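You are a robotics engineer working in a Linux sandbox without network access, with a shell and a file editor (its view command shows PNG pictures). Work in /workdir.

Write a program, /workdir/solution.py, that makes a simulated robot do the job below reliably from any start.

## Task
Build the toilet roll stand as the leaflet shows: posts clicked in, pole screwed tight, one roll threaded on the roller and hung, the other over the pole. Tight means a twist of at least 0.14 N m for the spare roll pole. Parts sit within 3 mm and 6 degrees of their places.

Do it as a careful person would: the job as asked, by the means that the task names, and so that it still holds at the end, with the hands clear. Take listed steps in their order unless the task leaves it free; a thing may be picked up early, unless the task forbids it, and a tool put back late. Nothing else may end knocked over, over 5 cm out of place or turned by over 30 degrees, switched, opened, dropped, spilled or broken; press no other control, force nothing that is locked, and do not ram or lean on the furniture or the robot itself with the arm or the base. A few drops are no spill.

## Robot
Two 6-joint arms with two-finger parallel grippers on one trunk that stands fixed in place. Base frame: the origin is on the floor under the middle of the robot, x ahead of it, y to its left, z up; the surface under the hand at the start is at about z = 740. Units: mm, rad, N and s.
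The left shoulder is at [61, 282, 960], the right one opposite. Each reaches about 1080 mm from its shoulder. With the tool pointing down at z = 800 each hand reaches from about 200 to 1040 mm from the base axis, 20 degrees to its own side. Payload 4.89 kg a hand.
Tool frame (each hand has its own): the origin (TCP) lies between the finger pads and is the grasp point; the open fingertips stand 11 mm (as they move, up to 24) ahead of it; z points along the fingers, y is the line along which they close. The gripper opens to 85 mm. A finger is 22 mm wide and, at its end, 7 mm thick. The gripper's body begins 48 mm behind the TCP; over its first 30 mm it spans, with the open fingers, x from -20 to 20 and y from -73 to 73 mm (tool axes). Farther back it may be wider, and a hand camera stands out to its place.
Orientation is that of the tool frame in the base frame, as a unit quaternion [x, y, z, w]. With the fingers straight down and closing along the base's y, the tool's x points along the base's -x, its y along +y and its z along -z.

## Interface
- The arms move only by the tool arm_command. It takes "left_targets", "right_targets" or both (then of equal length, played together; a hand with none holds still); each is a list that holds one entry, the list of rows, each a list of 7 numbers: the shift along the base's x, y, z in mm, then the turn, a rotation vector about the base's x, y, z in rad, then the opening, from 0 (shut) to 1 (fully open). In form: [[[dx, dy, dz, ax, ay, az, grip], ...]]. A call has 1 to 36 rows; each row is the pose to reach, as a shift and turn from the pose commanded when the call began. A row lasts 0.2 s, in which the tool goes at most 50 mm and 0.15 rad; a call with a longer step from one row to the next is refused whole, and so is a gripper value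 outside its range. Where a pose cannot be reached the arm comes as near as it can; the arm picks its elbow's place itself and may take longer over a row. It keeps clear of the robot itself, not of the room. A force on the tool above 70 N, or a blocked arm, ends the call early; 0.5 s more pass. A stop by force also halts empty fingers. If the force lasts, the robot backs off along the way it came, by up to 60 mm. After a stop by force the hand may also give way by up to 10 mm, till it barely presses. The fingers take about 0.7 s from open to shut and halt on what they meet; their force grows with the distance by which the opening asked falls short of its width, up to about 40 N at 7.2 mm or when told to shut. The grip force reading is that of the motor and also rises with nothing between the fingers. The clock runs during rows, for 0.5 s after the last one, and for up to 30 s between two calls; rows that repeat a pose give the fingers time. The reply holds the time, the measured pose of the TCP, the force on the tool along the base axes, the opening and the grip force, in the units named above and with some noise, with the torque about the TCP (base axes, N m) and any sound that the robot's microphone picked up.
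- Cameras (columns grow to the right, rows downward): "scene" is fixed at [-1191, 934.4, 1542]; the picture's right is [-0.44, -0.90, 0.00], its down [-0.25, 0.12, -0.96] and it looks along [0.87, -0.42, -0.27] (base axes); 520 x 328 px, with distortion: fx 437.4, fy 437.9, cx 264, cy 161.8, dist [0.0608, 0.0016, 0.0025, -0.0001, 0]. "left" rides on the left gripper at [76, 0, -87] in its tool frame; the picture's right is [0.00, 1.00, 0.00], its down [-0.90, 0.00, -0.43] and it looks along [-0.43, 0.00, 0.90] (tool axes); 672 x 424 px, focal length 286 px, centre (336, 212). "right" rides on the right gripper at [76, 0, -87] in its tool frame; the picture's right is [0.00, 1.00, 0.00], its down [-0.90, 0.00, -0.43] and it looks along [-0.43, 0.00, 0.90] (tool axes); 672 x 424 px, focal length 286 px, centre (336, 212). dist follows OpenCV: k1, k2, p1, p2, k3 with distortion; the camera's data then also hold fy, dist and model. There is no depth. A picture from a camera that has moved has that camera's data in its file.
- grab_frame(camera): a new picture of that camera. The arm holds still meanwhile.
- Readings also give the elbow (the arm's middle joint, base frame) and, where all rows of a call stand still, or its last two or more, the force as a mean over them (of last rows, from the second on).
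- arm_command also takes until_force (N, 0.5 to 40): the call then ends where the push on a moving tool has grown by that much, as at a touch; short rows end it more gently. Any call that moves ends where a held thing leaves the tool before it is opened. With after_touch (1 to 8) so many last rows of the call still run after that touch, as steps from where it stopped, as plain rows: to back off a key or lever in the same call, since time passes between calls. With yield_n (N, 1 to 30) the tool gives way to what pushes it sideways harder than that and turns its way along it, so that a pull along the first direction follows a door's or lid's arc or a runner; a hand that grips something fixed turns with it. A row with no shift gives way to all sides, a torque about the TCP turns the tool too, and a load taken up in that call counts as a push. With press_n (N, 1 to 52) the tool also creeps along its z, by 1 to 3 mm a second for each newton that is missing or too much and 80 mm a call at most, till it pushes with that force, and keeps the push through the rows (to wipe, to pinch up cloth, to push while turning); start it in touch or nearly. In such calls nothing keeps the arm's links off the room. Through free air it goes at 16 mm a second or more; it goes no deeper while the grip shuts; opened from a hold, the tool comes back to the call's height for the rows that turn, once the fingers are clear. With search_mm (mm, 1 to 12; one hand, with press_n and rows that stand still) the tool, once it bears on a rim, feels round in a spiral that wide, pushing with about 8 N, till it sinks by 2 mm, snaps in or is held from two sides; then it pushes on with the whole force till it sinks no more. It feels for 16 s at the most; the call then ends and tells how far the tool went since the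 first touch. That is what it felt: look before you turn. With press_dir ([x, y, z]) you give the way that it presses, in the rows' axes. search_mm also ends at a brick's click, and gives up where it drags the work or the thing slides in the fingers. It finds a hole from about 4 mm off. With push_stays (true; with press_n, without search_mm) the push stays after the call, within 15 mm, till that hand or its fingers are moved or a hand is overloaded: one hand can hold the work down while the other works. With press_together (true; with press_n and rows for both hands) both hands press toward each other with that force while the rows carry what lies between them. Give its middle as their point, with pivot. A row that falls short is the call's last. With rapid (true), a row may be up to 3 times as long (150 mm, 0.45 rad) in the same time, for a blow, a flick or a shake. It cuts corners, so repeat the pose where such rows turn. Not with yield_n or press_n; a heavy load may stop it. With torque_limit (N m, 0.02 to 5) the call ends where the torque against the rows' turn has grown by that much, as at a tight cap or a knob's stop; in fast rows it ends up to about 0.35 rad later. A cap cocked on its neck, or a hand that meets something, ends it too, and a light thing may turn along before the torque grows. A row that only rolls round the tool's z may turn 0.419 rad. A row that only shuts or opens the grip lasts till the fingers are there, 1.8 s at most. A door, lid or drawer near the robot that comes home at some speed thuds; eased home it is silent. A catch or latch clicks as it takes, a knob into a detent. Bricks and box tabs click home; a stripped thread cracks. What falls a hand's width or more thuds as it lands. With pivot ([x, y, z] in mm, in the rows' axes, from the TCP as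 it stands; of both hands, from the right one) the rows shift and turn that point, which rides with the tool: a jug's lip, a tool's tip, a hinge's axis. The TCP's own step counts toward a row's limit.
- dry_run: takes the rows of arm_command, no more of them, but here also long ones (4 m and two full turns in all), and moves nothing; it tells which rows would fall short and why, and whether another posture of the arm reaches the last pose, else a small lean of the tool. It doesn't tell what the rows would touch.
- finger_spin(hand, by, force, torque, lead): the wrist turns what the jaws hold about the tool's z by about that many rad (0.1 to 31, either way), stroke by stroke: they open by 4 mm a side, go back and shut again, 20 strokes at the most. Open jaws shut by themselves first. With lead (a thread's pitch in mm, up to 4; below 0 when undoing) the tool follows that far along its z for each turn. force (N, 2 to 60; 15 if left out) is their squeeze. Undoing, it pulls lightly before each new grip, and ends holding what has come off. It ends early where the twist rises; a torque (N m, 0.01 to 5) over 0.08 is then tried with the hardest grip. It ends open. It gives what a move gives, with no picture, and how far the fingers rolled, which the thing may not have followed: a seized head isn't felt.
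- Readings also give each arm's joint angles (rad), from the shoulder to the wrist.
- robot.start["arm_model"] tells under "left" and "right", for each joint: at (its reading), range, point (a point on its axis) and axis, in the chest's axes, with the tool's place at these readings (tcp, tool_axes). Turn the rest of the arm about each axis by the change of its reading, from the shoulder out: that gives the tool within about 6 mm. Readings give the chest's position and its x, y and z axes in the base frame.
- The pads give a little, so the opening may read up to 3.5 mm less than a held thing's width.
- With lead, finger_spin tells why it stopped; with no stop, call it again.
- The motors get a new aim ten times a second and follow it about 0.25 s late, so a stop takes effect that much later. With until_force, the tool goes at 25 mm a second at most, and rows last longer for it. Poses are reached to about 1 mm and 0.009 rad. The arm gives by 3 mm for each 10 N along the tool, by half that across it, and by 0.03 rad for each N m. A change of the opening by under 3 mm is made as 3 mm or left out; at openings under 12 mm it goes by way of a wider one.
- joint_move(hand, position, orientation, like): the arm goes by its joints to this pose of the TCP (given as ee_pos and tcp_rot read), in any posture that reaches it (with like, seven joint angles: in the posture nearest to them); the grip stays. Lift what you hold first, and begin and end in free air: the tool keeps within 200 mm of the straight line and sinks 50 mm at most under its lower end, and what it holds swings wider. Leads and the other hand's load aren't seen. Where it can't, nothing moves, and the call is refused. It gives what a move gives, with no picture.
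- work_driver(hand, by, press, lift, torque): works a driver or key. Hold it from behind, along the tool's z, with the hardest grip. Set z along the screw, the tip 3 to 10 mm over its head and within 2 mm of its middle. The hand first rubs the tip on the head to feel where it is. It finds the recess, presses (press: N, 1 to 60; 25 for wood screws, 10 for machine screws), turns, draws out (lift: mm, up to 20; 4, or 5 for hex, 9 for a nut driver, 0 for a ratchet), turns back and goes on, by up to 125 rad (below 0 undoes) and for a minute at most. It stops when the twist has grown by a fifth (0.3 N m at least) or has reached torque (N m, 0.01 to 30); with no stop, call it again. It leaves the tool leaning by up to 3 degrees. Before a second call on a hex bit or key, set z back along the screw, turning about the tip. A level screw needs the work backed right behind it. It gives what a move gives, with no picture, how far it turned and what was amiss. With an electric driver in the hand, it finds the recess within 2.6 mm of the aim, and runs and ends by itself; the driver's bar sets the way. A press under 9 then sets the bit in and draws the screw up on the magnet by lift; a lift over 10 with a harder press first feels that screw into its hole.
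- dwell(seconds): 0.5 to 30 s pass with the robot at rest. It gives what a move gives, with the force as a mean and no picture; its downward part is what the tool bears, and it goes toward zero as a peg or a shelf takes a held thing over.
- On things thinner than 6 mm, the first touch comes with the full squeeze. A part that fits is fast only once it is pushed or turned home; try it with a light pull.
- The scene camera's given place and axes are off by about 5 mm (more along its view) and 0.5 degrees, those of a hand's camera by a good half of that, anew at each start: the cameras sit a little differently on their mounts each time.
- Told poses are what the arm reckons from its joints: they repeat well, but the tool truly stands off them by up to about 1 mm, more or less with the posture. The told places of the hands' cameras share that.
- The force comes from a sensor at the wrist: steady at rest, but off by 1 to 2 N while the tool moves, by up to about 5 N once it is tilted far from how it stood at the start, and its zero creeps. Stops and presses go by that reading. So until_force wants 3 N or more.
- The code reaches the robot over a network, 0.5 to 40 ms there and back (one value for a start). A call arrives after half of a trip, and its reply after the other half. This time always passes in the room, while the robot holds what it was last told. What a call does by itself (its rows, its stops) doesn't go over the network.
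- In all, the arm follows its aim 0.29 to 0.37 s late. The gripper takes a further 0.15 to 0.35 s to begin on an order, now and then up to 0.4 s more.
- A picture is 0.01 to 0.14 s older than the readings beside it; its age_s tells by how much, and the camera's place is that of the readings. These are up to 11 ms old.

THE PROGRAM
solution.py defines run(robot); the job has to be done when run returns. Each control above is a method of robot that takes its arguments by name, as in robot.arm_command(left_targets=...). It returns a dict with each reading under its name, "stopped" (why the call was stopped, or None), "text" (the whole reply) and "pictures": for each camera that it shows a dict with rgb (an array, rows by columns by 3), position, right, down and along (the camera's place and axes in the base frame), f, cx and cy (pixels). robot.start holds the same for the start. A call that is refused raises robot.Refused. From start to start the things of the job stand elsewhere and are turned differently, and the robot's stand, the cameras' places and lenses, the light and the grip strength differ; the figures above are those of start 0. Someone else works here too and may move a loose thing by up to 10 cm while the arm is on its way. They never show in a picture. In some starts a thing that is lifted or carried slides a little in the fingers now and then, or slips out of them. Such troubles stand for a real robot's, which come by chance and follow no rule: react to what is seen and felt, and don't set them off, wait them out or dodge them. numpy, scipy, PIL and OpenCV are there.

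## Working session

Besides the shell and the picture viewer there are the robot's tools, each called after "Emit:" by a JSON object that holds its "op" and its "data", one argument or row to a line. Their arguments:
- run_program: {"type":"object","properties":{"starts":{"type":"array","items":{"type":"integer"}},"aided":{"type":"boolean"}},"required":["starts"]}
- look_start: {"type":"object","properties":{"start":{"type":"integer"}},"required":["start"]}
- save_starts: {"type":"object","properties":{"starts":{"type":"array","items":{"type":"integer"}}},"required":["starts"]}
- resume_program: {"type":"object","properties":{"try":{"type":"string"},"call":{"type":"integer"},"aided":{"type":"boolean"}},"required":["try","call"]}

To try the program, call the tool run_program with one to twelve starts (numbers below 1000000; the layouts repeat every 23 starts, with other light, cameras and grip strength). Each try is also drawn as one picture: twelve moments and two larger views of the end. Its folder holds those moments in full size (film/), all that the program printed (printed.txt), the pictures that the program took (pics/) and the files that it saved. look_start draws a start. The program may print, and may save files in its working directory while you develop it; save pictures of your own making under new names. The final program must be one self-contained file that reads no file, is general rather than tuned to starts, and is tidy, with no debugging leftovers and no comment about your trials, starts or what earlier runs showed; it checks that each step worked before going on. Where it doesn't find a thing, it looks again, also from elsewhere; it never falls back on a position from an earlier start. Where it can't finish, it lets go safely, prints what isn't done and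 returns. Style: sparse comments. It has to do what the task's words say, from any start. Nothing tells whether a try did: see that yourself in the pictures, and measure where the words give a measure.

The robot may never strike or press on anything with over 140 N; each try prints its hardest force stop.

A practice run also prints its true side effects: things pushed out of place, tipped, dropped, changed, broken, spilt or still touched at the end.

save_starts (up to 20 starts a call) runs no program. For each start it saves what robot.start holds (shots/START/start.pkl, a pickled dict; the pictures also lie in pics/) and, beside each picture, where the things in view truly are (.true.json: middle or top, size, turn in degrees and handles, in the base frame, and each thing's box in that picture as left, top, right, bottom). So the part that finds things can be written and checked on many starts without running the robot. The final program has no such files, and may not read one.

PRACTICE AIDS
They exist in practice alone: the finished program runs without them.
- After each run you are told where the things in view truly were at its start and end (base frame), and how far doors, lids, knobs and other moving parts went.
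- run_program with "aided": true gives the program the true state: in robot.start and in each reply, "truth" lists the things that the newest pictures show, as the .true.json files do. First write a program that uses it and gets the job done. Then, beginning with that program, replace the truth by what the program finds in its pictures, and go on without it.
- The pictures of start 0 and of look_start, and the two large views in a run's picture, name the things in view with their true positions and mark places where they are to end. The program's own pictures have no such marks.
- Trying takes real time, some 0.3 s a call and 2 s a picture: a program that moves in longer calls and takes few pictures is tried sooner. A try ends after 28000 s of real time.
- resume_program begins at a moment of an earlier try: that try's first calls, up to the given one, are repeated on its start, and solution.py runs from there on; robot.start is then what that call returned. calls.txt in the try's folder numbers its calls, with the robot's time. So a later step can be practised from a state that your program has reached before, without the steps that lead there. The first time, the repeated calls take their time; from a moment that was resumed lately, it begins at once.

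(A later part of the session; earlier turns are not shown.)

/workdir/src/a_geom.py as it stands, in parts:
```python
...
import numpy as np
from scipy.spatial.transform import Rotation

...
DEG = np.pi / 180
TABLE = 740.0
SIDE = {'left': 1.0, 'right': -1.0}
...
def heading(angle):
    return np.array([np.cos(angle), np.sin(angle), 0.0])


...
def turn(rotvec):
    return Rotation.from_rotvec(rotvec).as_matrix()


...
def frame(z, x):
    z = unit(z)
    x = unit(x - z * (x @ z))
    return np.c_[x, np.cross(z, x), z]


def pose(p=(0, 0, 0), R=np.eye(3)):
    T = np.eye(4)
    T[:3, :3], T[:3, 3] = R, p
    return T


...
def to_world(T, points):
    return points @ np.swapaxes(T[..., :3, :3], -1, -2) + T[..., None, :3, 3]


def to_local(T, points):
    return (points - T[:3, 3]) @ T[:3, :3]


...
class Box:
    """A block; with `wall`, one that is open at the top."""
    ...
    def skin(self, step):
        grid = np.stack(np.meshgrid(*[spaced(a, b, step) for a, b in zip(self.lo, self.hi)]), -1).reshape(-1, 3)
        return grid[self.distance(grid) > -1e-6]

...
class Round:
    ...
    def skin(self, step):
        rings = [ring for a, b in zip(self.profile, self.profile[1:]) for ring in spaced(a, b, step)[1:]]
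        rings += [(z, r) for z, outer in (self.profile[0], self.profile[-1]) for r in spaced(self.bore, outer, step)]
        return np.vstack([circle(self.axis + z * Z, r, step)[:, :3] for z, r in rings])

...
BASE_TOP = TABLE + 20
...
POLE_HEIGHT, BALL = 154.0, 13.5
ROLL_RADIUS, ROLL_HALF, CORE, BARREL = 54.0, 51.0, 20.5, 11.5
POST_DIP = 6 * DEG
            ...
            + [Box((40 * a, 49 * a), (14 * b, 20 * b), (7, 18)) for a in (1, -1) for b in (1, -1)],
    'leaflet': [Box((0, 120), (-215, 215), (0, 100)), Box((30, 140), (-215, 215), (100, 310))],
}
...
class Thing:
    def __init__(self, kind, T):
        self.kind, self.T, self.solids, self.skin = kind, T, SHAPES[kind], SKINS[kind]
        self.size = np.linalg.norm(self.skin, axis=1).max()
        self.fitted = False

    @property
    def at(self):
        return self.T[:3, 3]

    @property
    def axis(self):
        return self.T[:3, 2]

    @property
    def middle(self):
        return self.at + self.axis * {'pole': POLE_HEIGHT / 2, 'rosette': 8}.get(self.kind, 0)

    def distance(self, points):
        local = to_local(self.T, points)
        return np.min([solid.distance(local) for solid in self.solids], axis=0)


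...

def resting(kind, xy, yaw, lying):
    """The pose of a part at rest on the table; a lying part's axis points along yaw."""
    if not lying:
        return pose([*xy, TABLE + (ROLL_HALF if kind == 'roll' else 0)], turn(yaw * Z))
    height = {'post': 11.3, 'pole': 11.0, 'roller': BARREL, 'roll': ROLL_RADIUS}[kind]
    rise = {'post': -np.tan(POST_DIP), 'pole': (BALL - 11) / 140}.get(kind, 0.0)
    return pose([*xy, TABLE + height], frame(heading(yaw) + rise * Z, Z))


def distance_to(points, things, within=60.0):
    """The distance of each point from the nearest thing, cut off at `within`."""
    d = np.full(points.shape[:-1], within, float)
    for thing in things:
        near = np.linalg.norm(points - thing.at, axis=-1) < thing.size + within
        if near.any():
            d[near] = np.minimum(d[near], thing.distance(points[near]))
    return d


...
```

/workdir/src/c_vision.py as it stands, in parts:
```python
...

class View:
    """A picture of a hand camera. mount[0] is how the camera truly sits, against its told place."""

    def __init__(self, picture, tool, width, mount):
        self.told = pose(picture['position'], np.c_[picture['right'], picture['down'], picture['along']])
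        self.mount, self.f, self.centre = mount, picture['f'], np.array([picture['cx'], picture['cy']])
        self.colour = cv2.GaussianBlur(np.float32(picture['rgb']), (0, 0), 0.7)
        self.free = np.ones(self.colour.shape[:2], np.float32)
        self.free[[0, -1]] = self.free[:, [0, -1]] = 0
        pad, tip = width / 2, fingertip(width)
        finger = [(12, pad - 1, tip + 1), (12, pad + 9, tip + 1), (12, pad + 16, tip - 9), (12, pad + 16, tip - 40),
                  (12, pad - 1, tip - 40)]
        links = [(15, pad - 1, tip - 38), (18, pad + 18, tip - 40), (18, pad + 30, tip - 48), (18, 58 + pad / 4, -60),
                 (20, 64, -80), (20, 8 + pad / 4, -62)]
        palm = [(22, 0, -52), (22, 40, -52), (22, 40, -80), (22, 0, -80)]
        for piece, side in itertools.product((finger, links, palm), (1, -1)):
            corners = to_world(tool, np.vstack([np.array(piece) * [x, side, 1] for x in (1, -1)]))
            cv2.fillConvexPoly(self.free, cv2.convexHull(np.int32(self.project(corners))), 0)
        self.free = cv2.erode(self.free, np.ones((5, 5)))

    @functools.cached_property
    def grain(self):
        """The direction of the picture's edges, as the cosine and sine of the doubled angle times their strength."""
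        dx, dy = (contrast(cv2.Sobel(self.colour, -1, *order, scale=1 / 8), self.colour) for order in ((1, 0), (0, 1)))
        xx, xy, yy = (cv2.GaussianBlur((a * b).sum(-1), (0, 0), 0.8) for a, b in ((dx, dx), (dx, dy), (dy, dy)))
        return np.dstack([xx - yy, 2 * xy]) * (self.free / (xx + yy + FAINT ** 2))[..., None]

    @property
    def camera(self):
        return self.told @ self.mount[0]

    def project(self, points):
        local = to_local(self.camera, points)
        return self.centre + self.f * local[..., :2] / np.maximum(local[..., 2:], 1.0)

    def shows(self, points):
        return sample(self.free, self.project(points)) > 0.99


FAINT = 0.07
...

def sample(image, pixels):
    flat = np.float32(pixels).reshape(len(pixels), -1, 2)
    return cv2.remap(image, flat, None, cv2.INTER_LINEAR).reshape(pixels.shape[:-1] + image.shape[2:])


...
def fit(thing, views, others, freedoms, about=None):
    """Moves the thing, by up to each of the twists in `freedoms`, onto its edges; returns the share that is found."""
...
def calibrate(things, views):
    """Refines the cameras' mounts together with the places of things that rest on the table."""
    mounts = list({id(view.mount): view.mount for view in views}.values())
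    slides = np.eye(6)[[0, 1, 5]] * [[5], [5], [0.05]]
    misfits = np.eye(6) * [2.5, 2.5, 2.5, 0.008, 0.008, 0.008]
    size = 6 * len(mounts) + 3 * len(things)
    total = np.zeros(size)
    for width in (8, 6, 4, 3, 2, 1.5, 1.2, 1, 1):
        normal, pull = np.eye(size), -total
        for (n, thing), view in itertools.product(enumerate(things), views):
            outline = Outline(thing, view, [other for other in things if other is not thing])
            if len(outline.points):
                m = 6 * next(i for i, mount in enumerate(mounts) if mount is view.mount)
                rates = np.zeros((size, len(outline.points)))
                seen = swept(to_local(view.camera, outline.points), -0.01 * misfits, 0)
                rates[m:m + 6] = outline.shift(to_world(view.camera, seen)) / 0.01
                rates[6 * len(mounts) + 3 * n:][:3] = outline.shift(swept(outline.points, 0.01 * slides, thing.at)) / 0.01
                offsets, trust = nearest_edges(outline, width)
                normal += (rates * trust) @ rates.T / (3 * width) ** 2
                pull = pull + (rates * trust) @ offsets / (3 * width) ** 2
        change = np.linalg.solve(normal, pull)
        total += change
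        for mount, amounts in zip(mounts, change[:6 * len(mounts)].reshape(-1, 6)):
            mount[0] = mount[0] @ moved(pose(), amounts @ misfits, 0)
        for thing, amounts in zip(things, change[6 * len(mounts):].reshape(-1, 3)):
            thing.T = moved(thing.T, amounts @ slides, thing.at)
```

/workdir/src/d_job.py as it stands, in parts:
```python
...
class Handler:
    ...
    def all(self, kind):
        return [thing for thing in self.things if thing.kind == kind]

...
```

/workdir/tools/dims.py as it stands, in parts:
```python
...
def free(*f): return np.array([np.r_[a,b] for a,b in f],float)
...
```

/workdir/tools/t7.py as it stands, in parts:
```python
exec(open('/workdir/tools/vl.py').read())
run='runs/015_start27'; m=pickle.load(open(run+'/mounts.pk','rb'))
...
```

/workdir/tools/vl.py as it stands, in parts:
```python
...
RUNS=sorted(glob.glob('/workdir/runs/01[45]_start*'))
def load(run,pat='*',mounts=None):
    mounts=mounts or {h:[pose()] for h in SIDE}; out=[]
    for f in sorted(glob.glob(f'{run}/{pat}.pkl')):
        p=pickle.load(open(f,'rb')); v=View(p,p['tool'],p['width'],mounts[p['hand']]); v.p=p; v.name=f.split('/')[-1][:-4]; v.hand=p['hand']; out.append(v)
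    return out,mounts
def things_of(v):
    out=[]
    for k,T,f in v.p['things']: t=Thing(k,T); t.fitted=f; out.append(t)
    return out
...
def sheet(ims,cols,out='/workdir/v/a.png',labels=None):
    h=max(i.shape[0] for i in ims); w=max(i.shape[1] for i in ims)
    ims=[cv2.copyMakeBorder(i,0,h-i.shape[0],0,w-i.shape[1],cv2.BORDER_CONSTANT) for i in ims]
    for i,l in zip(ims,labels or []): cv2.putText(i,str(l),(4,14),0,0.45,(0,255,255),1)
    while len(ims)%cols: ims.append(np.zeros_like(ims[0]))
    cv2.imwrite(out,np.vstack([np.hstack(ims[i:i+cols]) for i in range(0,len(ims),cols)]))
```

View /workdir/v/a.png

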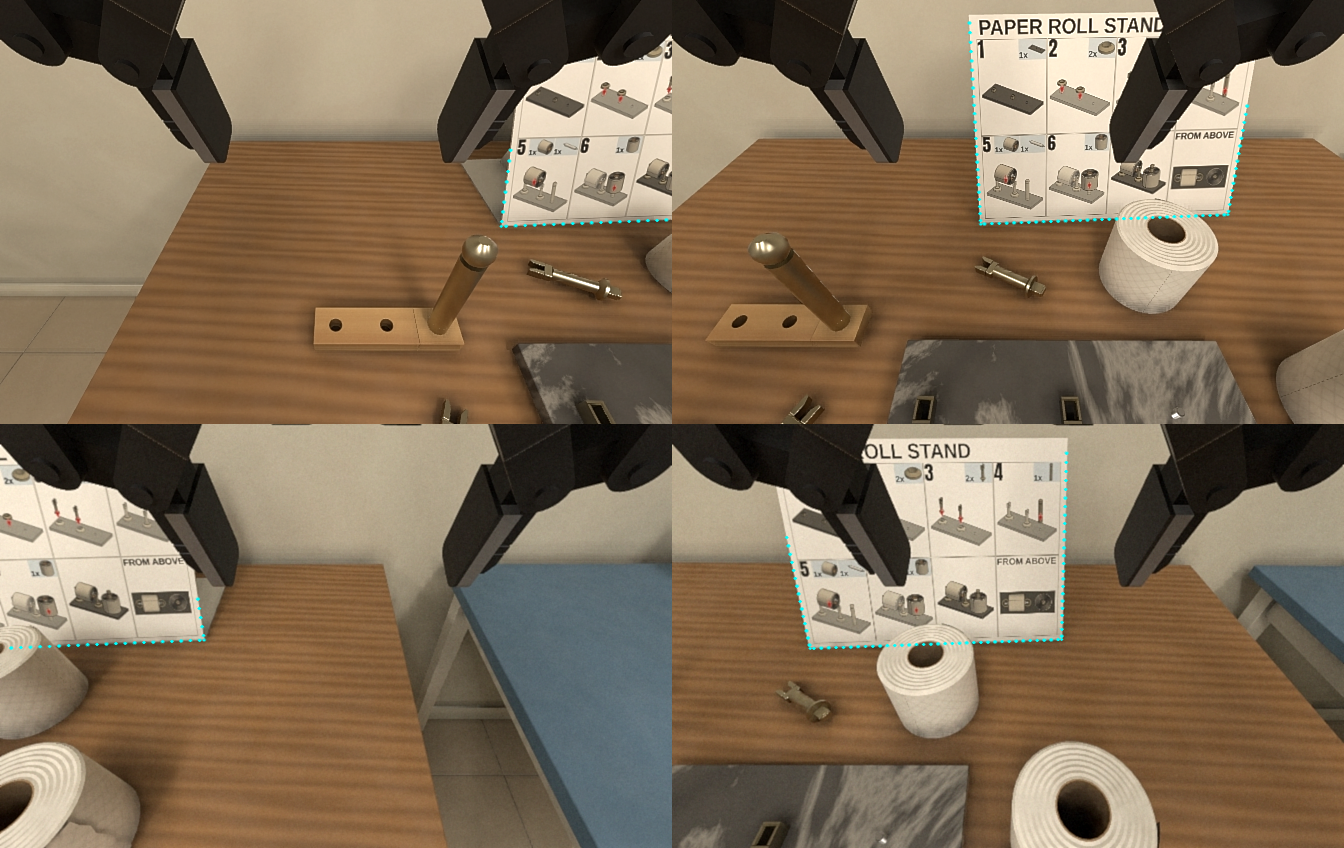

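```bash
cd /workdir && python - <<'E'
s=open('src/a_geom.py').read()
old=s[s.index("    'leaflet': [Box((0, 120)"):s.index("}\nSKINS")]
s=s.replace(old,"    'leaflet': [Box((0, 1), (-210, 210), (0, 297))],\n")
old=s[s.index("def resting("):s.index("def distance_to(")]
new='''def resting(kind, xy, yaw=0.0, toppled=False, level=TABLE):
    """The pose of a thing at rest. Toppled, a rosette is upside down and other parts lie along yaw."""
    if kind in ('post', 'roller') or (toppled and kind in ('pole', 'roll')):
        height = {'post': 11.3, 'pole': 11.0, 'roller': BARREL, 'roll': 54.5}[kind]
        rise = {'post': -np.tan(POST_DIP), 'pole': (BALL - 11) / 140}.get(kind, 0.0)
        R = frame(heading(yaw) + rise * Z, Z)
        return pose([*xy, level + height] - (kind == 'pole') * POLE_HEIGHT / 2 * heading(yaw), R)
    height = {'base': BASE_TOP - TABLE, 'roll': ROLL_HALF, 'rosette': 16 * toppled, 'leaflet': 5}.get(kind, 0)
    lean = {'rosette': np.pi * toppled, 'leaflet': 30 * DEG}.get(kind, 0)
    return pose([*xy, level + height], turn(yaw * Z) @ turn(lean * Y))


'''
s=s.replace(old,new)
s=s.replace('''    def distance(self, points):
        local''','''    @property
    def lying(self):
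        return abs(self.axis[2]) < 0.7

    @property
    def surface(self):
        return to_world(self.T, self.skin)

    def distance(self, points):
        local''')
s=s.replace("from scipy.spatial","from scipy import ndimage\nfrom scipy.spatial")
open('src/a_geom.py','w').write(s)

s=open('src/c_vision.py').read()
old=s[s.index("class View:"):s.index("        self.colour = cv2")]
new='''class Camera:
    """What is learnt of a hand camera: how it truly sits against its told place, and how the wood looks in it."""

    def __init__(self):
        self.mount, self.wood = pose(), None

    def learn_wood(self, views):
        tints = np.vstack([sample(view.tints, view.project(spots))[view.shows(spots)]
                           for view in views for spots in [grid((680, 1100), (-560, 420), TABLE, 12).reshape(-1, 3)]])
        warmth = tints[:, 0] + tints[:, 1]
        self.wood = np.median(tints[warmth > 0.8 * np.percentile(warmth, 80)], axis=0)


class View:
    def __init__(self, picture, tool, width, source):
        self.told = pose(picture['position'], np.c_[picture['right'], picture['down'], picture['along']])
        self.source, self.f, self.centre = source, picture['f'], np.array([picture['cx'], picture['cy']])
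'''
s=s.replace(old,new)
s=s.replace("return self.told @ self.mount[0]","return self.told @ self.source.mount")
s=s.replace('''    @property
    def camera(self):''','''    @functools.cached_property
    def tints(self):
        r, g, b = cv2.split(np.log(self.colour + 6))
        return np.dstack([r - g, g - b, g])

    def evidence(self, material):
        """How much each pixel looks like the material, from about 0 to 1."""
        red, green, light = self.source.wood
        warmth = (self.tints[..., 0] * red + self.tints[..., 1] * green) / (red ** 2 + green ** 2)
        yellow = (self.tints[..., 1] * red - self.tints[..., 0] * green) / np.hypot(red, green)
        grey, brighter = np.clip((0.9 - warmth) / 0.35, 0, 1), self.tints[..., 2] - light
        return np.float32({'brass': lambda: np.clip(yellow / 0.08, -0.6, 1.3),
                           'pine': lambda: np.clip(yellow / 0.1, -0.3, 0.5) + np.clip(brighter, -0.2, 0.4) - grey,
                           'paper': lambda: grey * np.clip(brighter / 0.4, 0, 1),
                           'stone': lambda: grey * np.clip((0.7 - brighter) / 0.4, 0, 1),
                           'grey': lambda: grey}[material]())

    @property
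    def camera(self):''')
s=s.replace('''def sample(image''','''def grid(xs, ys, z, step):
    x, y = np.meshgrid(np.arange(xs[0], xs[1] + 0.1, step), np.arange(ys[0], ys[1] + 0.1, step), indexing='ij')
    return np.dstack([x, y, np.full(x.shape, z)])


def sample(image''')
s=s.replace("mounts = list({id(view.mount): view.mount for view in views}.values())","cameras = list(dict.fromkeys(view.source for view in views))")
s=s.replace("len(mounts)","len(cameras)").replace("m = 6 * next(i for i, mount in enumerate(mounts) if mount is view.mount)","m = 6 * cameras.index(view.source)")
s=s.replace("for mount, amounts in zip(mounts,","for camera, amounts in zip(cameras,").replace("mount[0] = mount[0] @ moved","camera.mount = camera.mount @ moved")
s+='''

# ---------------------------------------------------------------- finding things

MATERIAL = {'base': 'stone', 'roll': 'paper', 'leaflet': 'grey', 'roller': 'grey', 'rack': 'pine', 'rest': 'pine',
            'pole': 'brass', 'post': 'brass', 'rosette': 'brass'}


def chart(views, material, cells, masks):
    """The evidence for a material at points in the room, as a mean over the views that show them."""
    total, count = np.zeros((2,) + cells.shape[:-1], np.float32)
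    for view, mask in zip(views, masks):
        pixels = view.project(cells)
        weight = sample(mask, pixels) * (300 / np.linalg.norm(cells - view.camera[:3, 3], axis=-1)) ** 2
        total += weight * sample(view.evidence(material), pixels)
        count += weight
    return total / (count + 0.03), count


def uncovered(view, things):
    mask = view.free.copy()
    for thing in things:
        points = thing.surface
        points = points[to_local(view.camera, points)[:, 2] > 30]
        if len(points) > 3:
            cv2.fillConvexPoly(mask, cv2.convexHull(np.int32(view.project(points))), 0)
    return mask


def find_table(views):
    """The x and y spans of the wooden top."""
    cells = grid((350, 1500), (-1050, 850), TABLE, 5)
    wood = np.max([sample((view.evidence('grey') < 0.3) * view.free, view.project(cells)) for view in views], axis=0)
    labels, _ = ndimage.label(ndimage.binary_opening(wood > 0.5, iterations=3))
    top = labels == np.argmax(np.bincount(labels[labels > 0]))
    xs, ys = cells[top.sum(1) > 40, 0, 0], cells[0, top.sum(0) > 30, 1]
    return (xs[0], xs[-1]), (ys[0], ys[-1])


def stencil(thing, step):
    """Weights that reward evidence within the thing's plan and take off that just around it."""
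    half = step * np.ceil((np.linalg.norm(thing.surface[:, :2], axis=1).max() + 20) / step)
    plan = np.zeros((int(2 * half / step) + 1,) * 2, np.uint8)
    for solid in thing.solids:
        corners = (to_world(thing.T, solid.skin(6.0))[:, 1::-1] + half) / step
        cv2.fillConvexPoly(plan, cv2.convexHull(np.int32(np.round(corners))), 1)
    away = ndimage.distance_transform_edt(1 - plan) * step
    around = (away > 3) & (away < 14)
    return np.float32(plan / plan.sum() - around / around.sum())


def candidates(kind, toppled, level, views, masks, area, count):
    """The likeliest poses of a kind within the area, each with its strength."""
    model = Thing(kind, resting(kind, (0, 0), 0, toppled, level))
    step, low, high = 4.0 if model.size > 170 else 2.0, *np.percentile(model.surface[:, 2], (0, 100))
    heights = [high if kind in ('base', 'roll') and not model.lying else low + 0.55 * (high - low)]
    if kind == 'pole' and not toppled:
        heights = np.linspace(low + 40, high - 14, 6)
    elif kind == 'leaflet':
        heights = [low]
    cells = grid(*area, 0, step)
    evidence = np.mean([chart(views, MATERIAL[kind], cells + z * Z, masks)[0] for z in heights], axis=0)
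    yaws = np.arange(0, 180, 10) * DEG if model.lying else [0.0]
    yaws = {'base': np.arange(0, 180, 4), 'rack': np.arange(0, 180, 10), 'rest': np.arange(0, 180, 15),
            'leaflet': np.arange(-24, 25, 3)}.get(kind, np.degrees(yaws)) * DEG
    scores = np.array([cv2.filter2D(evidence, -1, stencil(Thing(kind, resting(kind, (0, 0), yaw, toppled, level)), step),
                                    borderType=cv2.BORDER_CONSTANT) for yaw in yaws])
    best, found = scores.max(0), []
    for _ in range(count):
        i, k = np.unravel_index(best.argmax(), best.shape)
        if best[i, k] < 0.2:
            break
        flips = (0, np.pi) if kind in ('base', 'post') or (kind == 'pole' and toppled) else (0,)
        found += [(best[i, k], resting(kind, cells[i, k, :2], yaws[scores[:, i, k].argmax()] + flip, toppled, level))
                  for flip in flips]
        best[np.linalg.norm(cells - cells[i, k], axis=-1) < 25] = 0
    return found


def sliding(thing, distance, angle):
    """The freedoms of a thing that stays on its support."""
    freedoms = np.eye(6)[[0, 1, 5]] * [[distance], [distance], [min(angle, 1.5 * distance / thing.size)]]
    return freedoms[:2] if thing.kind in ('rosette', 'pole', 'roll') and not thing.lying else freedoms


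def best_views(thing, views, count):
    def worth(view):
        return view.shows(thing.surface).mean() ** 2 / np.linalg.norm(view.camera[:3, 3] - thing.middle)

    return [view for view in sorted(views, key=worth, reverse=True)[:count] if worth(view) > 0]


def detect(kind, views, known, area, stances, count):
    """Things of a kind, not among the known ones, that the views show in the area; the clearest first."""
    blind = ('roll', 'leaflet', 'base') if kind == 'roller' else ('roll', 'leaflet')
    masks = [uncovered(view, [thing for thing in known if thing.kind in blind + (kind,)]) for view in views]
    found = []
    for toppled, level in stances:
        for strength, T in candidates(kind, toppled, level, views, masks, area, count + 2):
            thing = Thing(kind, T)
            support = fit(thing, best_views(thing, views, 3), known, sliding(thing, 9.0, 0.16))
            thing.debug = (round(float(strength), 2), round(float(support), 2))
            found.append((support + 0.3 * min(strength, 0.8), thing))
    return [thing for _, thing in sorted(found, key=lambda pair: -pair[0])]
'''
open('src/c_vision.py','w').write(s)
s=open('tools/vl.py').read()
s=s.replace("mounts=mounts or {h:[pose()] for h in SIDE}","mounts=mounts or {h:Camera() for h in SIDE}")
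s+='''
def cams(run):
    d=pickle.load(open(run+'/cams.pk','rb')); m={h:Camera() for h in SIDE}
    for h in SIDE: m[h].mount,m[h].wood=d[h]
    return m
def save_cams(run,m): pickle.dump({h:(m[h].mount,m[h].wood) for h in SIDE},open(run+'/cams.pk','wb'))
'''
open('tools/vl.py','w').write(s)
E
cat > tools/t8.py <<'E'
exec(open('/workdir/tools/vl.py').read())
for run in RUNS[int(sys.argv[1])::2]:
    t0=time.time()
    vs,m=load(run,'00*survey*'); cal=load(run,'0[01]*calib*',m)[0]; truth=things_of(cal[0])
    for h in SIDE: m[h].learn_wood([v for v in vs if v.hand==h])
    table=find_table(vs); known=[]; out=[f'{run[-7:]} {np.array(table).ravel()}']
    for kind,n,st in (('roll',2,[(False,TABLE)]),('base',1,[(False,TABLE)]),('leaflet',1,[(False,TABLE)]),('rack',1,[(False,TABLE)]),('rest',1,[(False,TABLE)]),
        ('pole',1,[(False,TABLE+19)]),('rosette',2,[(False,TABLE)]),('post',2,[(True,TABLE)]),('roller',1,[(True,TABLE)])):
        f=detect(kind,vs+(cal if kind not in('roll','base') else []),known,table,st,n); got=[]; rest=[]
        for t in f:
            (got if len(got)<n and all(np.linalg.norm(t.middle-g.middle)>30 for g in got) else rest).append(t)
        known+=got; e=[]
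        for t in got:
            g=min([x for x in truth if x.kind==kind],key=lambda x:np.linalg.norm(x.at-t.at)); d=np.linalg.norm((g.at-t.at)[:2]); a=np.degrees(np.arccos(np.clip(g.T[:3,0 if kind=='base' else 2]@t.T[:3,0 if kind=='base' else 2],-1,1)))
            if kind=='roller': a=min(a,180-a)
            e.append(f'{t.debug}'+('' if kind=='leaflet' else f' d{d:.1f} a{a:.0f}'))
        rest=[t for t in rest if kind in('post','base') or all(np.linalg.norm(t.middle-g.middle)>15 for g in got)]
        out.append(f'  {kind}: '+' '.join(e)+' | '+' '.join(str(t.debug) for t in rest[:2]))
        if kind=='base': calibrate(known,vs+cal); save_cams(run,m)
    print('\n'.join(out),f'{time.time()-t0:.0f}s',flush=True)
E
(OMP_NUM_THREADS=1 python tools/t8.py 0 > v/d1.txt 2>&1 & OMP_NUM_THREADS=1 python tools/t8.py 1 > v/d2.txt 2>&1; wait); cat v/d1.txt v/d2.txt | grep -v "^ " ; for k in roll: base leaflet rack rest pole rosette post roller; do cat v/d1.txt v/d2.txt | grep "^  $k" | sed 's/, /,/g; s/0\././g' | awk '{$1="";printf "%s;",$0}END{print ""}' | sed "s/^/$k /"; done
```

```text
start10 [ 570. 1330. -705.  595.]
_start3 [ 570. 1325. -650.  650.]
start23 [ 575. 1325. -745.  545.]
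start28 [ 570. 1325. -650.  645.]
start30 [ 565. 1320. -750.  545.]
start35 [ 570. 1330. -650.  655.]
start38 [ 570. 1330. -760.  540.]
start44 [ 570. 1320. -795.  495.]
_start2 [ 570. 1320. -810.  495.]
_start9 [ 565. 1325. -860.  445.]
start27 [ 570. 1330. -655.  650.]
start29 [ 570. 1325. -750.  545.]
start31 [ 565. 1315. -650.  645.]
start37 [ 665. 1425. -750.  555.]
start40 [ 570. 1320. -650.  640.]
start45 [ 570. 1335. -650.  660.]
roll:  (.55,.69) d3.0 a0 (.55,.61) d2.3 a0 | (.36,.16) (.36,.13); (.54,.67) d1.9 a0 (.51,.65) d1.9 a0 | (.39,.07) (.36,.05); (.54,.63) d4.1 a0 (.52,.5) d4.9 a0 | (.36,.09) (.34,.07); (.53,.57) d1.8 a0 (.52,.54) d1.1 a0 | (.38,.05) (.36,.05); (.5,.64) d4.7 a0 (.48,.61) d3.1 a0 | (.34,.12) (.34,.07); (.52,.5) d1.3 a0 (.46,.47) d2.1 a0 | (.4,.06) (.38,.06); (.41,.45) d4.5 a0 (.49,.36) d1.7 a0 | (.34,.14) (.34,.06); (.52,.62) d1.1 a0 (.47,.57) d.6 a0 | (.51,.14) (.39,.13); (.55,.61) d4.9 a0 (.58,.41) d2.8 a0 | (.42,.1) (.34,.09); (.51,.56) d5.1 a0 (.47,.13) d386.4 a0 | (.42,.1) (.38,.1); (.52,.47) d2.2 a0 (.42,.1) d803.6 a0 | (.39,.07) (.37,.05); (.54,.71) d1.7 a0 (.53,.51) d1.6 a0 | (.36,.11) (.34,.06); (.51,.5) d3.2 a0 (.49,.08) d85.7 a0 | (.38,.06) (.37,.05); (.48,.73) d1.0 a0 (.51,.66) d2.0 a0 | (.34,.2) (.34,.11); (.53,.6) d2.0 a0 (.44,.59) d4.3 a0 | (.33,.15) (.34,.08); (.52,.66) d3.7 a0 (.48,.08) d903.5 a0 | (.39,.09) (.4,.08);
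base  (.67,.42) d.9 a0 | (.67,.34) (.63,.28); (.63,.6) d2.6 a0 | (.63,.51) (.55,.44); (.68,.68) d2.0 a0 | (.68,.47) (.54,.32); (.7,.57) d4.3 a1 | (.54,.56) (.7,.46); (.62,.56) d2.8 a0 | (.47,.58) (.62,.48); (.68,.48) d3.1 a0 | (.68,.4) (.5,.31); (.64,.5) d1.9 a1 | (.64,.4) (.49,.35); (.7,.61) d1.4 a0 | (.7,.47) (.66,.38); (.74,.61) d3.3 a0 | (.74,.49) (.67,.42); (.77,.61) d5.0 a0 | (.77,.48) (.7,.41); (.78,.6) d1.4 a0 | (.78,.5) (.68,.4); (.73,.4) d4.1 a1 | (.63,.35) (.65,.34); (.74,.55) d5.6 a0 | (.74,.45) (.67,.34); (.73,.54) d1.6 a1 | (.73,.49) (.62,.37); (.67,.66) d5.4 a0 | (.67,.53) (.51,.38); (.76,.47) d4.8 a0 | (.76,.39) (.69,.32);
leaflet  (.71,.11) | (.7,.11); (.45,.79) | (.41,.45) (.41,.18); (.43,.78) | (.43,.18) (.41,.19); (.46,.77) | (.42,.45) (.42,.3); (.45,.76) | (.42,.25) (.44,.19); (.46,.79) | (.42,.43) (.41,.2); (.44,.74) | (.42,.36) (.43,.19); (.72,.18) | (.71,.13) (.73,.13); (.65,.19) | (.66,.17) (.69,.08); (.59,.21) | (.73,.16) (.73,.1); (.67,.18) | (.66,.14); (.74,.2) | (.76,.1) (.72,.08); (.7,.31) | (.63,.19) (.7,.12); (.68,.2) | (.59,.22) (.7,.13); (.45,.83) | (.42,.5) (.42,.2); (.67,.39) | (.58,.32) (.69,.21);
rack  (.45,.44) d2.5 a0 | (.46,.2) (.45,.0); (.44,.45) d1.6 a0 | (.33,.35) (.36,.28); (.48,.4) d2.3 a0 | (.38,.31) (.37,.2); (.47,.52) d1.9 a0 | (.38,.3) (.35,.28); (.46,.44) d1.9 a0 | (.35,.38) (.36,.22); (.48,.5) d2.9 a0 | (.39,.26) (.41,.23); (.43,.38) d1.7 a0 | (.41,.21) (.39,.18); (.48,.59) d1.5 a0 | (.41,.28) (.44,.0); (.46,.46) d3.0 a0 | (.38,.36) (.42,.0); (.48,.58) d2.2 a0 | (.41,.48) (.4,.0); (.47,.55) d2.0 a0 | (.37,.43) (.38,.0); (.54,.48) d3.3 a0 | (.45,.25) (.45,.18); (.51,.54) d2.2 a0 | (.42,.42) (.39,.41); (.42,.0) d281.3 a0 | (.41,.0) (.4,.0); (.44,.43) d2.4 a0 | (.35,.29) (.35,.27); (.52,.55) d2.5 a0 | (.4,.44) (.4,.0);
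rest  (.6,.5) d1.2 a0 | (.45,.06) (.44,.0); (.4,.55) d.8 a0 | (.35,.54) (.33,.16); (.62,.46) d.5 a0 | (.4,.24) (.39,.0); (.69,.57) d.7 a0 | (.46,.3); (.62,.57) d.9 a0 | (.44,.34) (.41,.25); (.68,.5) d.4 a0 | (.46,.28) (.45,.18); (.67,.45) d.9 a0 | (.42,.27) (.44,.22); (.68,.55) d.3 a0 | (.44,.29) (.48,.26); (.6,.52) d2.2 a0 | (.42,.0); (.56,.55) d1.4 a0 | (.44,.0) (.42,.0); (.62,.53) d.3 a0 | (.4,.3) (.41,.27); (.79,.5) d1.8 a0 | (.56,.26) (.47,.24); (.65,.48) d.5 a0 | (.47,.0) (.47,.0); (.63,.53) d.8 a0 | (.43,.27); (.63,.55) d1.1 a0 | (.42,.29) (.39,.29); (.39,.23) d612.8 a0 | (.43,.0) (.39,.0);
pole  (.4,.59) d.2 a0 | (.36,.25) (.27,.11); (.4,.55) d.6 a0 | (.33,.2) (.27,.02); (.38,.57) d1.3 a0 | (.35,.24) (.34,.18); (.33,.57) d1.4 a0 | (.31,.03) (.3,.02); (.45,.57) d.4 a0 | (.27,.29) (.27,.18); (.5,.61) d1.3 a0 | (.26,.22) (.22,.12); (.44,.55) d.7 a0 | (.22,.15) (.21,.09); (.37,.62) d.5 a0 | (.29,.15) (.3,.05); (.43,.55) d.9 a0 | (.32,.29) (.32,.16); (.36,.66) d.5 a0 | (.26,.18) (.27,.14); (.45,.57) d1.0 a0 | (.34,.34) (.25,.19); (.4,.61) d1.3 a0 | (.28,.17) (.27,.02); (.44,.57) d.7 a0 | (.33,.3) (.3,.03); (.43,.63) d1.1 a0 | (.35,.23) (.25,.14); (.42,.53) d.7 a0 | (.25,.14) (.27,.03); (.49,.54) d.5 a0 | (.33,.29);
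rosette  (.68,.65) d1.7 a0 (.62,.55) d1.3 a0 | (.43,.18) (.4,.07); (.65,.6) d.6 a0 (.65,.55) d.5 a0 | (.47,.2) (.39,.0); (.74,.62) d2.1 a0 (.9,.51) d1.4 a0 | (.36,.23) (.41,.0); (.77,.64) d2.3 a0 (.69,.62) d1.6 a0 | (.41,.33) (.42,.29); (.83,.67) d.6 a0 (.58,.6) d1.3 a0 | (.35,.21) (.39,.0); (.69,.66) d.9 a0 (.63,.64) d2.0 a0 | (.41,.26) (.37,.2); (.6,.56) d1.6 a0 (.48,.57) d1.1 a0 | (.43,.21) (.41,.19); (.88,.73) d.5 a0 (.88,.67) d1.3 a0 | (.42,.29) (.38,.26); (.72,.57) d3.1 a0 (.58,.61) d2.3 a0 | (.48,.27) (.41,.0); (.76,.73) d.6 a0 (.67,.66) d1.6 a0 | (.44,.29) (.43,.22); (.85,.71) d1.7 a0 (.67,.63) d1.8 a0 | (.4,.17) (.5,.06); (.75,.7) d.6 a0 (.53,.67) d.5 a0 | (.44,.23) (.47,.0); (.63,.7) d1.0 a0 (.68,.64) d2.2 a0 | (.4,.18) (.43,.11); (.64,.74) d1.9 a0 (.62,.7) d1.7 a0 | (.35,.29) (.38,.13); (.7,.55) d3.0 a0 (.78,.49) d.9 a0 | (.43,.2) (.46,.19); (.87,.6) d.6 a0 (.69,.58) d.8 a0 | (.52,.18) (.4,.0);
post  (.75,.6) d.5 a0 (.66,.08) d20.3 a71 | (.75,.34) (.66,.08); (.71,.6) d.8 a0 (.6,.58) d1.4 a1 | (.71,.4) (.6,.36); (.59,.57) d2.4 a0 (.49,.58) d1.4 a0 | (.59,.36) (.44,.38); (.64,.64) d1.7 a0 (.63,.57) d1.1 a0 | (.63,.43) (.64,.3); (.57,.61) d1.1 a1 (.38,.24) d32.7 a168 | (.43,.49) (.57,.35); (.67,.6) d1.2 a0 (.53,.6) d1.7 a1 | (.53,.36) (.67,.31); (.64,.56) d.0 a1 (.61,.46) d.6 a0 | (.61,.32) (.64,.31); (.63,.63) d.9 a1 (.5,.62) d1.5 a1 | (.63,.42) (.5,.39); (.71,.57) d1.7 a0 (.66,.55) d2.5 a1 | (.66,.4) (.71,.34); (.8,.68) d.6 a0 (.56,.69) d.7 a0 | (.8,.45) (.56,.46); (.61,.65) d1.6 a0 (.57,.64) d1.1 a0 | (.61,.41) (.57,.38); (.63,.66) d1.3 a0 (.62,.65) d1.1 a0 | (.63,.42) (.62,.4); (.49,.6) d1.7 a0 (.45,.15) d79.5 a133 | (.49,.33) (.52,.08); (.59,.64) d2.6 a0 (.63,.18) d259.8 a2 | (.59,.41) (.68,.14); (.69,.65) d1.8 a0 (.76,.56) d1.6 a0 | (.76,.36) (.69,.34); (.48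,.22) d139.1 a82 (.55,.17) d102.1 a97 | (.48,.17) (.53,.15);
roller  (.72,.56) d1.5 a0 | (.7,.17) (.65,.1) 11s; (.71,.24) d738.3 a30 | (.6,.13) (.63,.11) 12s; (.71,.14) d775.2 a28 | (.67,.1) (.68,.07) 11s; (.52,.24) d704.2 a78 | (.61,.2) (.68,.16) 11s; (.52,.64) d.9 a0 | (.52,.19) (.5,.19) 12s; (.68,.11) d754.7 a33 | (.63,.12) (.64,.1) 12s; (.65,.14) d943.0 a0 | (.68,.09) (.61,.1) 12s; (.48,.17) d763.8 a44 | (.5,.16) (.49,.13) 12s; (.7,.54) d2.1 a1 | (.59,.17) (.62,.15) 11s; (.74,.58) d1.0 a0 | (.63,.18) (.62,.14) 11s; (.61,.17) d838.7 a26 | (.61,.15) (.66,.09) 11s; (.57,.41) d1.4 a0 | (.65,.1) (.6,.11) 12s; (.72,.47) d2.5 a0 | (.56,.31) (.59,.29) 11s; (.6,.19) d955.9 a17 | (.64,.14) (.61,.14) 11s; (.66,.52) d.4 a0 | (.55,.42) (.53,.39) 11s; (.64,.3) d979.4 a90 | (.64,.27) (.66,.13) 11s;
```

```bash
cd /workdir && python - <<'E'
s=open('src/c_vision.py').read()
old=s[s.index("def chart("):s.index("def uncovered(")]
new='''def chart(views, masks, material, cells):
    """The evidence for a material at points in the room, as a mean over the views, and how well they show them."""
    total, count = np.zeros((2,) + cells.shape[:-1], np.float32)
    for view, mask in zip(views, masks):
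        pixels = view.project(cells)
        weight = sample(mask, pixels) * (300 / np.linalg.norm(cells - view.camera[:3, 3], axis=-1)) ** 4
        total += weight * sample(view.evidence(material), pixels)
        count += weight
    seen = np.minimum(count / 0.05, 1)
    return np.dstack([seen * total / (count + 1e-6), seen])


'''
s=s.replace(old,new)
old=s[s.index("def stencil("):s.index("def sliding(")]
new='''def stands_out(evidence, thing, yaw, step):
    """For each cell: by how much the evidence within the thing's plan, put there, exceeds that around it."""
    offsets = grid(*[step * np.ceil(thing.size / step + 8) * np.array([-1, 1])] * 2, 0, step)
    plan = np.zeros(offsets.shape[:2], np.uint8)
    for solid in thing.solids:
        corners = (to_world(thing.T, solid.skin(6.0)) - offsets[0, 0])[:, 1::-1] / step
        cv2.fillConvexPoly(plan, cv2.convexHull(np.int32(np.round(corners))), 1)
    away = ndimage.distance_transform_edt(1 - plan) * step
    around, left = (away > 3) & (away < 14), offsets @ heading(yaw + np.pi / 2) > 0
    zones = [plan, around & left, around & ~left]
    if thing.kind == 'roll' and not thing.lying:
        radius = np.linalg.norm(offsets, axis=-1)
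        zones = [(radius > CORE + 4) & (plan > 0), radius < CORE - 3]
    sums = [cv2.filter2D(evidence, -1, np.float32(zone / zone.sum()), borderType=cv2.BORDER_CONSTANT) for zone in zones]
    inside, *beside = [zone[..., 0] / (zone[..., 1] + 0.02) for zone in sums]
    if thing.kind == 'leaflet':
        beside = [np.mean(beside, axis=0)]
    return (inside - np.max(beside, axis=0)) * np.clip(np.min([zone[..., 1] for zone in sums], axis=0) / 0.7, 0, 1)


def candidates(kind, toppled, level, views, masks, area, count):
    """The likeliest poses of a kind within the area, each with its strength."""
    def posed(xy, yaw):
        return Thing(kind, resting(kind, xy, yaw, toppled, level))

    model = posed((0, 0), 0)
    step, low, high = 4.0 if model.size > 170 else 2.0, *np.percentile(model.surface[:, 2], (0, 100))
    heights = [{'base': high, 'rack': high, 'leaflet': low}.get(kind, low + 0.55 * (high - low))]
    if not model.lying:
        heights = {'roll': [high], 'pole': np.linspace(low + 40, high - 14, 6)}.get(kind, heights)
    yaws = DEG * {'base': np.arange(0, 180, 4), 'rack': np.arange(0, 180, 10), 'rest': np.arange(0, 180, 15),
                  'leaflet': np.arange(-24, 25, 3)}.get(kind, np.arange(0, 180 if model.lying else 1, 10))
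    cells = grid(*area, 0, step)
    evidence = np.mean([chart(views, masks, MATERIAL[kind], cells + z * Z) for z in heights], axis=0)
    scores = np.array([stands_out(evidence, posed((0, 0), yaw), yaw, step) for yaw in yaws])
    best, found = scores.max(0), []
    while len(found) < count and best.max() > 0.15:
        i, k = np.unravel_index(best.argmax(), best.shape)
        flips = (0, np.pi) if kind in ('base', 'post') or (kind == 'pole' and toppled) else (0,)
        found.append([(best[i, k], posed(cells[i, k, :2], yaws[scores[:, i, k].argmax()] + flip)) for flip in flips])
        best[np.linalg.norm(cells - cells[i, k], axis=-1) < 25] = 0
    return [pair for pairs in found for pair in pairs]


'''
s=s.replace(old,new)
s=s.replace('''        for strength, T in candidates(kind, toppled, level, views, masks, area, count + 2):
            thing = Thing(kind, T)
''','''        for strength, thing in candidates(kind, toppled, level, views, masks, area, count + 2):
''')
open('src/c_vision.py','w').write(s)
E
cat > tools/t8.sh <<'E'
(OMP_NUM_THREADS=1 python tools/t8.py 0 > v/d1.txt 2>&1 & OMP_NUM_THREADS=1 python tools/t8.py 1 > v/d2.txt 2>&1; wait); cat v/d1.txt v/d2.txt | grep -v "^ " | grep -v "^_\?start"; for k in $@; do cat v/d1.txt v/d2.txt | grep "^  $k" | sed 's/, /,/g; s/0\././g; s/ a0//g' | awk '{$1="";printf "%s;",$0}END{print ""}' | sed "s/^/$k /"; done
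E
sed -i 's/for t in rest\[:2\]/for t in rest[:1]/' tools/t8.py; bash tools/t8.sh roll: base leaflet rack rest pole rosette post roller
```

```text
roll:  (.96,.69) d3.0 (.95,.61) d2.3 | (.61,.15); (.92,.67) d1.9 (.93,.65) d1.9 | (.46,.21); (.94,.63) d4.1 (.93,.5) d4.9 | (.69,.1); (.94,.57) d1.8 (.94,.54) d1.1 | (.72,.11); (.93,.64) d4.7 (.95,.61) d3.1 | (.44,.19); (.91,.5) d1.3 (.93,.47) d2.1 | (.42,.18); (.89,.45) d4.5 (.93,.36) d1.9 | (.59,.17); (.95,.62) d1.1 (.94,.57) d.5 | (.45,.2); (.94,.61) d4.8 (.92,.38) d1.4 | (.45,.21); (.91,.56) d5.1 (.95,.49) d4.3 | (.54,.2); (.95,.51) d1.2 (.93,.47) d2.2 | (.5,.13); (.96,.71) d1.7 (.93,.51) d1.6 | (.54,.14); (.93,.52) d5.0 (.92,.5) d3.2 | (.57,.14); (.93,.73) d1.0 (.94,.66) d2.0 | (.62,.12); (.92,.6) d2.0 (.94,.59) d4.2 | (.44,.17); (.92,.66) d3.7 (.92,.5) d4.8 | (.53,.11);
base  (.69,.43) d.4 a1 | (.69,.34); (.66,.6) d2.5 | (.66,.51); (.69,.68) d1.9 | (.51,.68); (.72,.57) d4.3 a1 | (.58,.57); (.65,.56) d2.9 | (.48,.58); (.69,.48) d3.1 | (.52,.52); (.67,.5) d1.8 a1 | (.67,.4); (.7,.61) d1.4 | (.7,.47); (.74,.61) d3.3 | (.74,.49); (.78,.61) d5.0 | (.78,.48); (.78,.6) d1.4 | (.78,.5); (.73,.4) d4.1 a1 | (.65,.34); (.74,.55) d5.6 | (.74,.45); (.72,.54) d1.6 a1 | (.72,.49); (.69,.66) d5.3 | (.69,.54); (.75,.47) d4.8 | (.75,.39);
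leaflet  (.7,.13) | (.67,.13); (.45,.79) | (.41,.44); (.43,.78) | (.39,.43); (.46,.76) | (.41,.47); (.45,.76) | (.4,.43); (.46,.8) | (.41,.47); (.44,.74) | (.42,.36); (.72,.15) | (.73,.12); (.63,.19) | (.66,.18); (.72,.16) | (.61,.16); (.66,.18) | (.67,.17); (.73,.2) | (.75,.1); (.68,.34) | (.59,.16); (.69,.32) | (.66,.18); (.45,.83) | (.42,.49); (.66,.25) | (.68,.21);
rack  (.52,.43) d2.5 | (.41,.3); (.48,.45) d1.6 | (.36,.35); (.52,.39) d2.1 | (.39,.32); (.52,.52) d1.8 | (.36,.39); (.5,.44) d1.8 | (.37,.33); (.51,.5) d2.9 | (.4,.37); (.48,.38) d1.5 | (.42,.21); (.53,.59) d1.4 | (.41,.45); (.5,.46) d3.0 | (.39,.36); (.48,.58) d2.3 | (.36,.46); (.53,.54) d2.1 | (.38,.41); (.57,.49) d3.3 | (.44,.37); (.59,.56) d2.1 | (.45,.42); (.39,.57) d2.5 | (.31,.31); (.48,.43) d2.4 | (.36,.3); (.55,.56) d2.5 | (.44,.43);
rest  (.54,.5) d1.2 | (.4,.0); (.37,.55) d.8 | (.36,.0); (.62,.46) d.5 | (.36,.23); (.57,.57) d.6 | (.34,.35); (.6,.56) d1.0 | (.41,.33); (.65,.5) d.4 | (.39,.3); (.67,.45) d.8 | (.4,.25); (.68,.55) d.3 | (.43,.26); (.58,.53) d2.1 | (.39,.0); (.54,.55) d1.5 | (.35,.0); (.63,.54) d.4 | (.39,.31); (.67,.5) d1.8 | (.48,.15); (.65,.5) d.6 | (.47,.0); (.58,.53) d.8 | (.39,.28); (.61,.55) d1.2 | (.42,.29); (.44,.0) d674.1 | (.39,.0);
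pole  (.39,.58) d.2 | (.36,.24); (.39,.56) d.6 | (.36,.21); (.37,.57) d1.3 | (.15,.27); (.27,.57) d1.4 | (.21,.25); (.45,.57) d.4 | (.26,.29); (.5,.61) d1.3 | (.27,.22); (.43,.55) d.7 | (.19,.14); (.3,.62) d.5 | (.2,.36); (.41,.55) d.9 | (.34,.3); (.42,.67) d.6 | (.2,.19); (.45,.59) d.9 | (.33,.33); (.39,.61) d1.3 | (.21,.19); (.45,.59) d.7 | (.33,.32); (.38,.63) d1.1 | (.17,.27); (.42,.53) d.7 | (.22,.14); (.48,.56) d.5 | (.35,.29);
rosette  (.67,.65) d1.7 (.63,.54) d1.4 | (.39,.07); (.66,.6) d.6 (.66,.55) d.5 | (.33,.24); (.72,.62) d2.1 (.9,.51) d1.4 | (.34,.28); (.76,.64) d2.3 (.68,.62) d1.7 | (.33,.31); (.83,.67) d.6 (.56,.59) d1.4 | (.29,.24); (.65,.66) d.9 (.61,.64) d2.0 | (.31,.16); (.57,.56) d1.7 (.44,.56) d1.0 | (.41,.21); (.89,.73) d.5 (.88,.67) d1.3 | (.34,.3); (.78,.57) d3.1 (.57,.61) d2.3 | (.43,.27); (.72,.73) d.6 (.67,.69) d.8 | (.36,.3); (.83,.71) d1.6 (.64,.65) d1.8 | (.41,.16); (.73,.7) d.6 (.52,.67) d.5 | (.4,.21); (.54,.71) d1.1 (.64,.67) d1.7 | (.4,.13); (.62,.74) d1.9 (.59,.69) d1.8 | (.33,.27); (.66,.55) d3.0 (.74,.49) d1.0 | (.39,.2); (.85,.62) d.4 (.66,.6) d.6 | (.44,.08);
post  (.69,.6) d.5 (.64,.07) d227.1 a64 | (.69,.34); (.7,.6) d.8 (.6,.58) d1.4 a1 | (.7,.39); (.58,.57) d2.4 (.47,.58) d1.4 | (.58,.36); (.61,.64) d1.7 (.64,.57) d1.1 | (.64,.41); (.56,.61) d1.1 a1 (.41,.25) d185.7 a122 | (.56,.35); (.66,.6) d1.2 (.53,.6) d1.7 a1 | (.53,.36); (.62,.57) d.0 a1 (.58,.45) d.7 a1 | (.62,.36); (.63,.64) d.9 a1 (.45,.62) d1.5 a1 | (.63,.42); (.68,.57) d1.7 (.64,.52) d2.5 | (.68,.36); (.77,.68) d.7 (.52,.68) d.5 | (.77,.45); (.61,.66) d1.6 (.59,.63) d1.1 | (.61,.43); (.65,.65) d1.3 (.61,.65) d1.1 | (.65,.42); (.49,.18) d79.4 a134 (.53,.09) d89.2 a45 | (.43,.12); (.55,.68) d2.9 (.59,.64) d2.5 | (.55,.44); (.75,.61) d1.6 (.62,.65) d1.8 | (.75,.36); (.49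,.19) d138.5 a84 (.6,.12) d103.4 a81 | (.49,.17);
roller  (.73,.56) d1.5 | (.53,.31) 18s; (.46,.45) d.6 | (.35,.34) 17s; (.52,.47) d1.4 | (.44,.29) 16s; (.46,.52) d1.5 | (.36,.28) 16s; (.49,.64) d.9 | (.42,.39) 15s; (.51,.44) d.6 | (.41,.26) 16s; (.54,.44) d1.1 a1 | (.43,.34) 14s; (.38,.46) d.5 a1 | (.35,.34) 15s; (.68,.54) d2.0 a1 | (.55,.37) 18s; (.73,.59) d1.0 | (.54,.48) 18s; (.42,.53) d.4 | (.37,.35) 17s; (.56,.41) d1.1 | (.44,.25) 16s; (.69,.52) d2.8 a1 | (.55,.33) 15s; (.41,.51) d1.3 | (.33,.33) 15s; (.62,.51) d.4 | (.5,.39) 15s; (.59,.41) d1.1 | (.5,.28) 15s;
```

```bash
cd /workdir && python - <<'E'
s=open('src/c_vision.py').read()
s=s.replace("""blind = ('roll', 'leaflet', 'base') if kind == 'roller' else ('roll', 'leaflet')""","""blind = ('roll', 'leaflet', 'base') if MATERIAL[kind] == 'grey' else ('roll', 'leaflet')""")
open('src/c_vision.py','w').write(s)
E
bash tools/t8.sh leaflet rest post
cat > tools/t9.py <<'E'
exec(open('/workdir/tools/vl.py').read())
ims=[]
for s in (30,45,28,23):
    run=f'runs/015_start{s}'; m=cams(run); vs=load(run,'00*survey*',m)[0]+load(run,'0[01]*calib*',m)[0]
    th=things_of(vs[-1]); masks=[uncovered(v,[t for t in th if t.kind=='roll']) for v in vs]
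    c=chart(vs,masks,'brass',grid((560,1200),(-750,600),752,2))
    ims.append(np.uint8(np.clip(np.dstack([(1-c[...,1])*200+c[...,0]*200,c[...,0]*200,c[...,0]*200])+30,0,255))[::-1,::-1].copy())
sheet(ims,2)
E
python tools/t9.py
```

```text
leaflet  (.44,.76) | (.41,.38); (.45,.79) | (.41,.44); (.43,.78) | (.39,.43); (.46,.76) | (.41,.47); (.45,.76) | (.4,.43); (.46,.8) | (.41,.47); (.44,.74) | (.42,.36); (.48,.8) | (.42,.44); (.48,.81) | (.44,.47); (.46,.75) | (.4,.35); (.44,.77) | (.42,.41); (.42,.81) | (.39,.48); (.45,.8) | (.41,.37); (.42,.81) | (.4,.5); (.45,.83) | (.42,.49); (.44,.78) | (.4,.39);
rest  (.58,.5) d1.2 | (.37,.28); (.37,.55) d.8 | (.36,.0); (.62,.46) d.5 | (.36,.23); (.57,.57) d.6 | (.34,.35); (.6,.56) d1.0 | (.41,.33); (.65,.5) d.4 | (.39,.3); (.67,.45) d.8 | (.4,.25); (.68,.55) d.3 | (.43,.26); (.58,.53) d2.1 | (.34,.29); (.54,.55) d1.5 | (.34,.0); (.63,.54) d.4 | (.39,.31); (.67,.5) d1.8 | (.42,.26); (.63,.5) d.6 | (.39,.29); (.58,.53) d.8 | (.36,.27); (.61,.55) d1.2 | (.42,.29); (.34,.55) d676.1 | (.31,.24);
post  (.69,.6) d.5 (.55,.58) d1.1 a1 | (.69,.34); (.7,.6) d.8 (.6,.58) d1.4 a1 | (.7,.39); (.58,.57) d2.4 (.47,.58) d1.4 | (.58,.36); (.61,.64) d1.7 (.64,.57) d1.1 | (.64,.41); (.56,.61) d1.1 a1 (.41,.25) d185.7 a122 | (.56,.35); (.66,.6) d1.2 (.53,.6) d1.7 a1 | (.53,.36); (.62,.57) d.0 a1 (.58,.45) d.7 a1 | (.62,.36); (.63,.64) d.9 a1 (.52,.62) d1.5 a1 | (.63,.42); (.68,.57) d1.7 (.62,.55) d2.7 | (.68,.36); (.77,.68) d.7 (.52,.68) d.5 | (.77,.45); (.6,.66) d1.6 (.61,.6) d1.3 | (.6,.41); (.65,.65) d1.3 (.61,.65) d1.1 | (.65,.42); (.43,.64) d1.4 (.4,.61) d1.4 a1 | (.4,.36); (.55,.68) d2.9 (.59,.64) d2.5 | (.55,.45); (.75,.61) d1.6 (.62,.65) d1.8 | (.75,.36); (.66,.6) d1.1 (.64,.6) d1.0 a1 | (.66,.37);
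```

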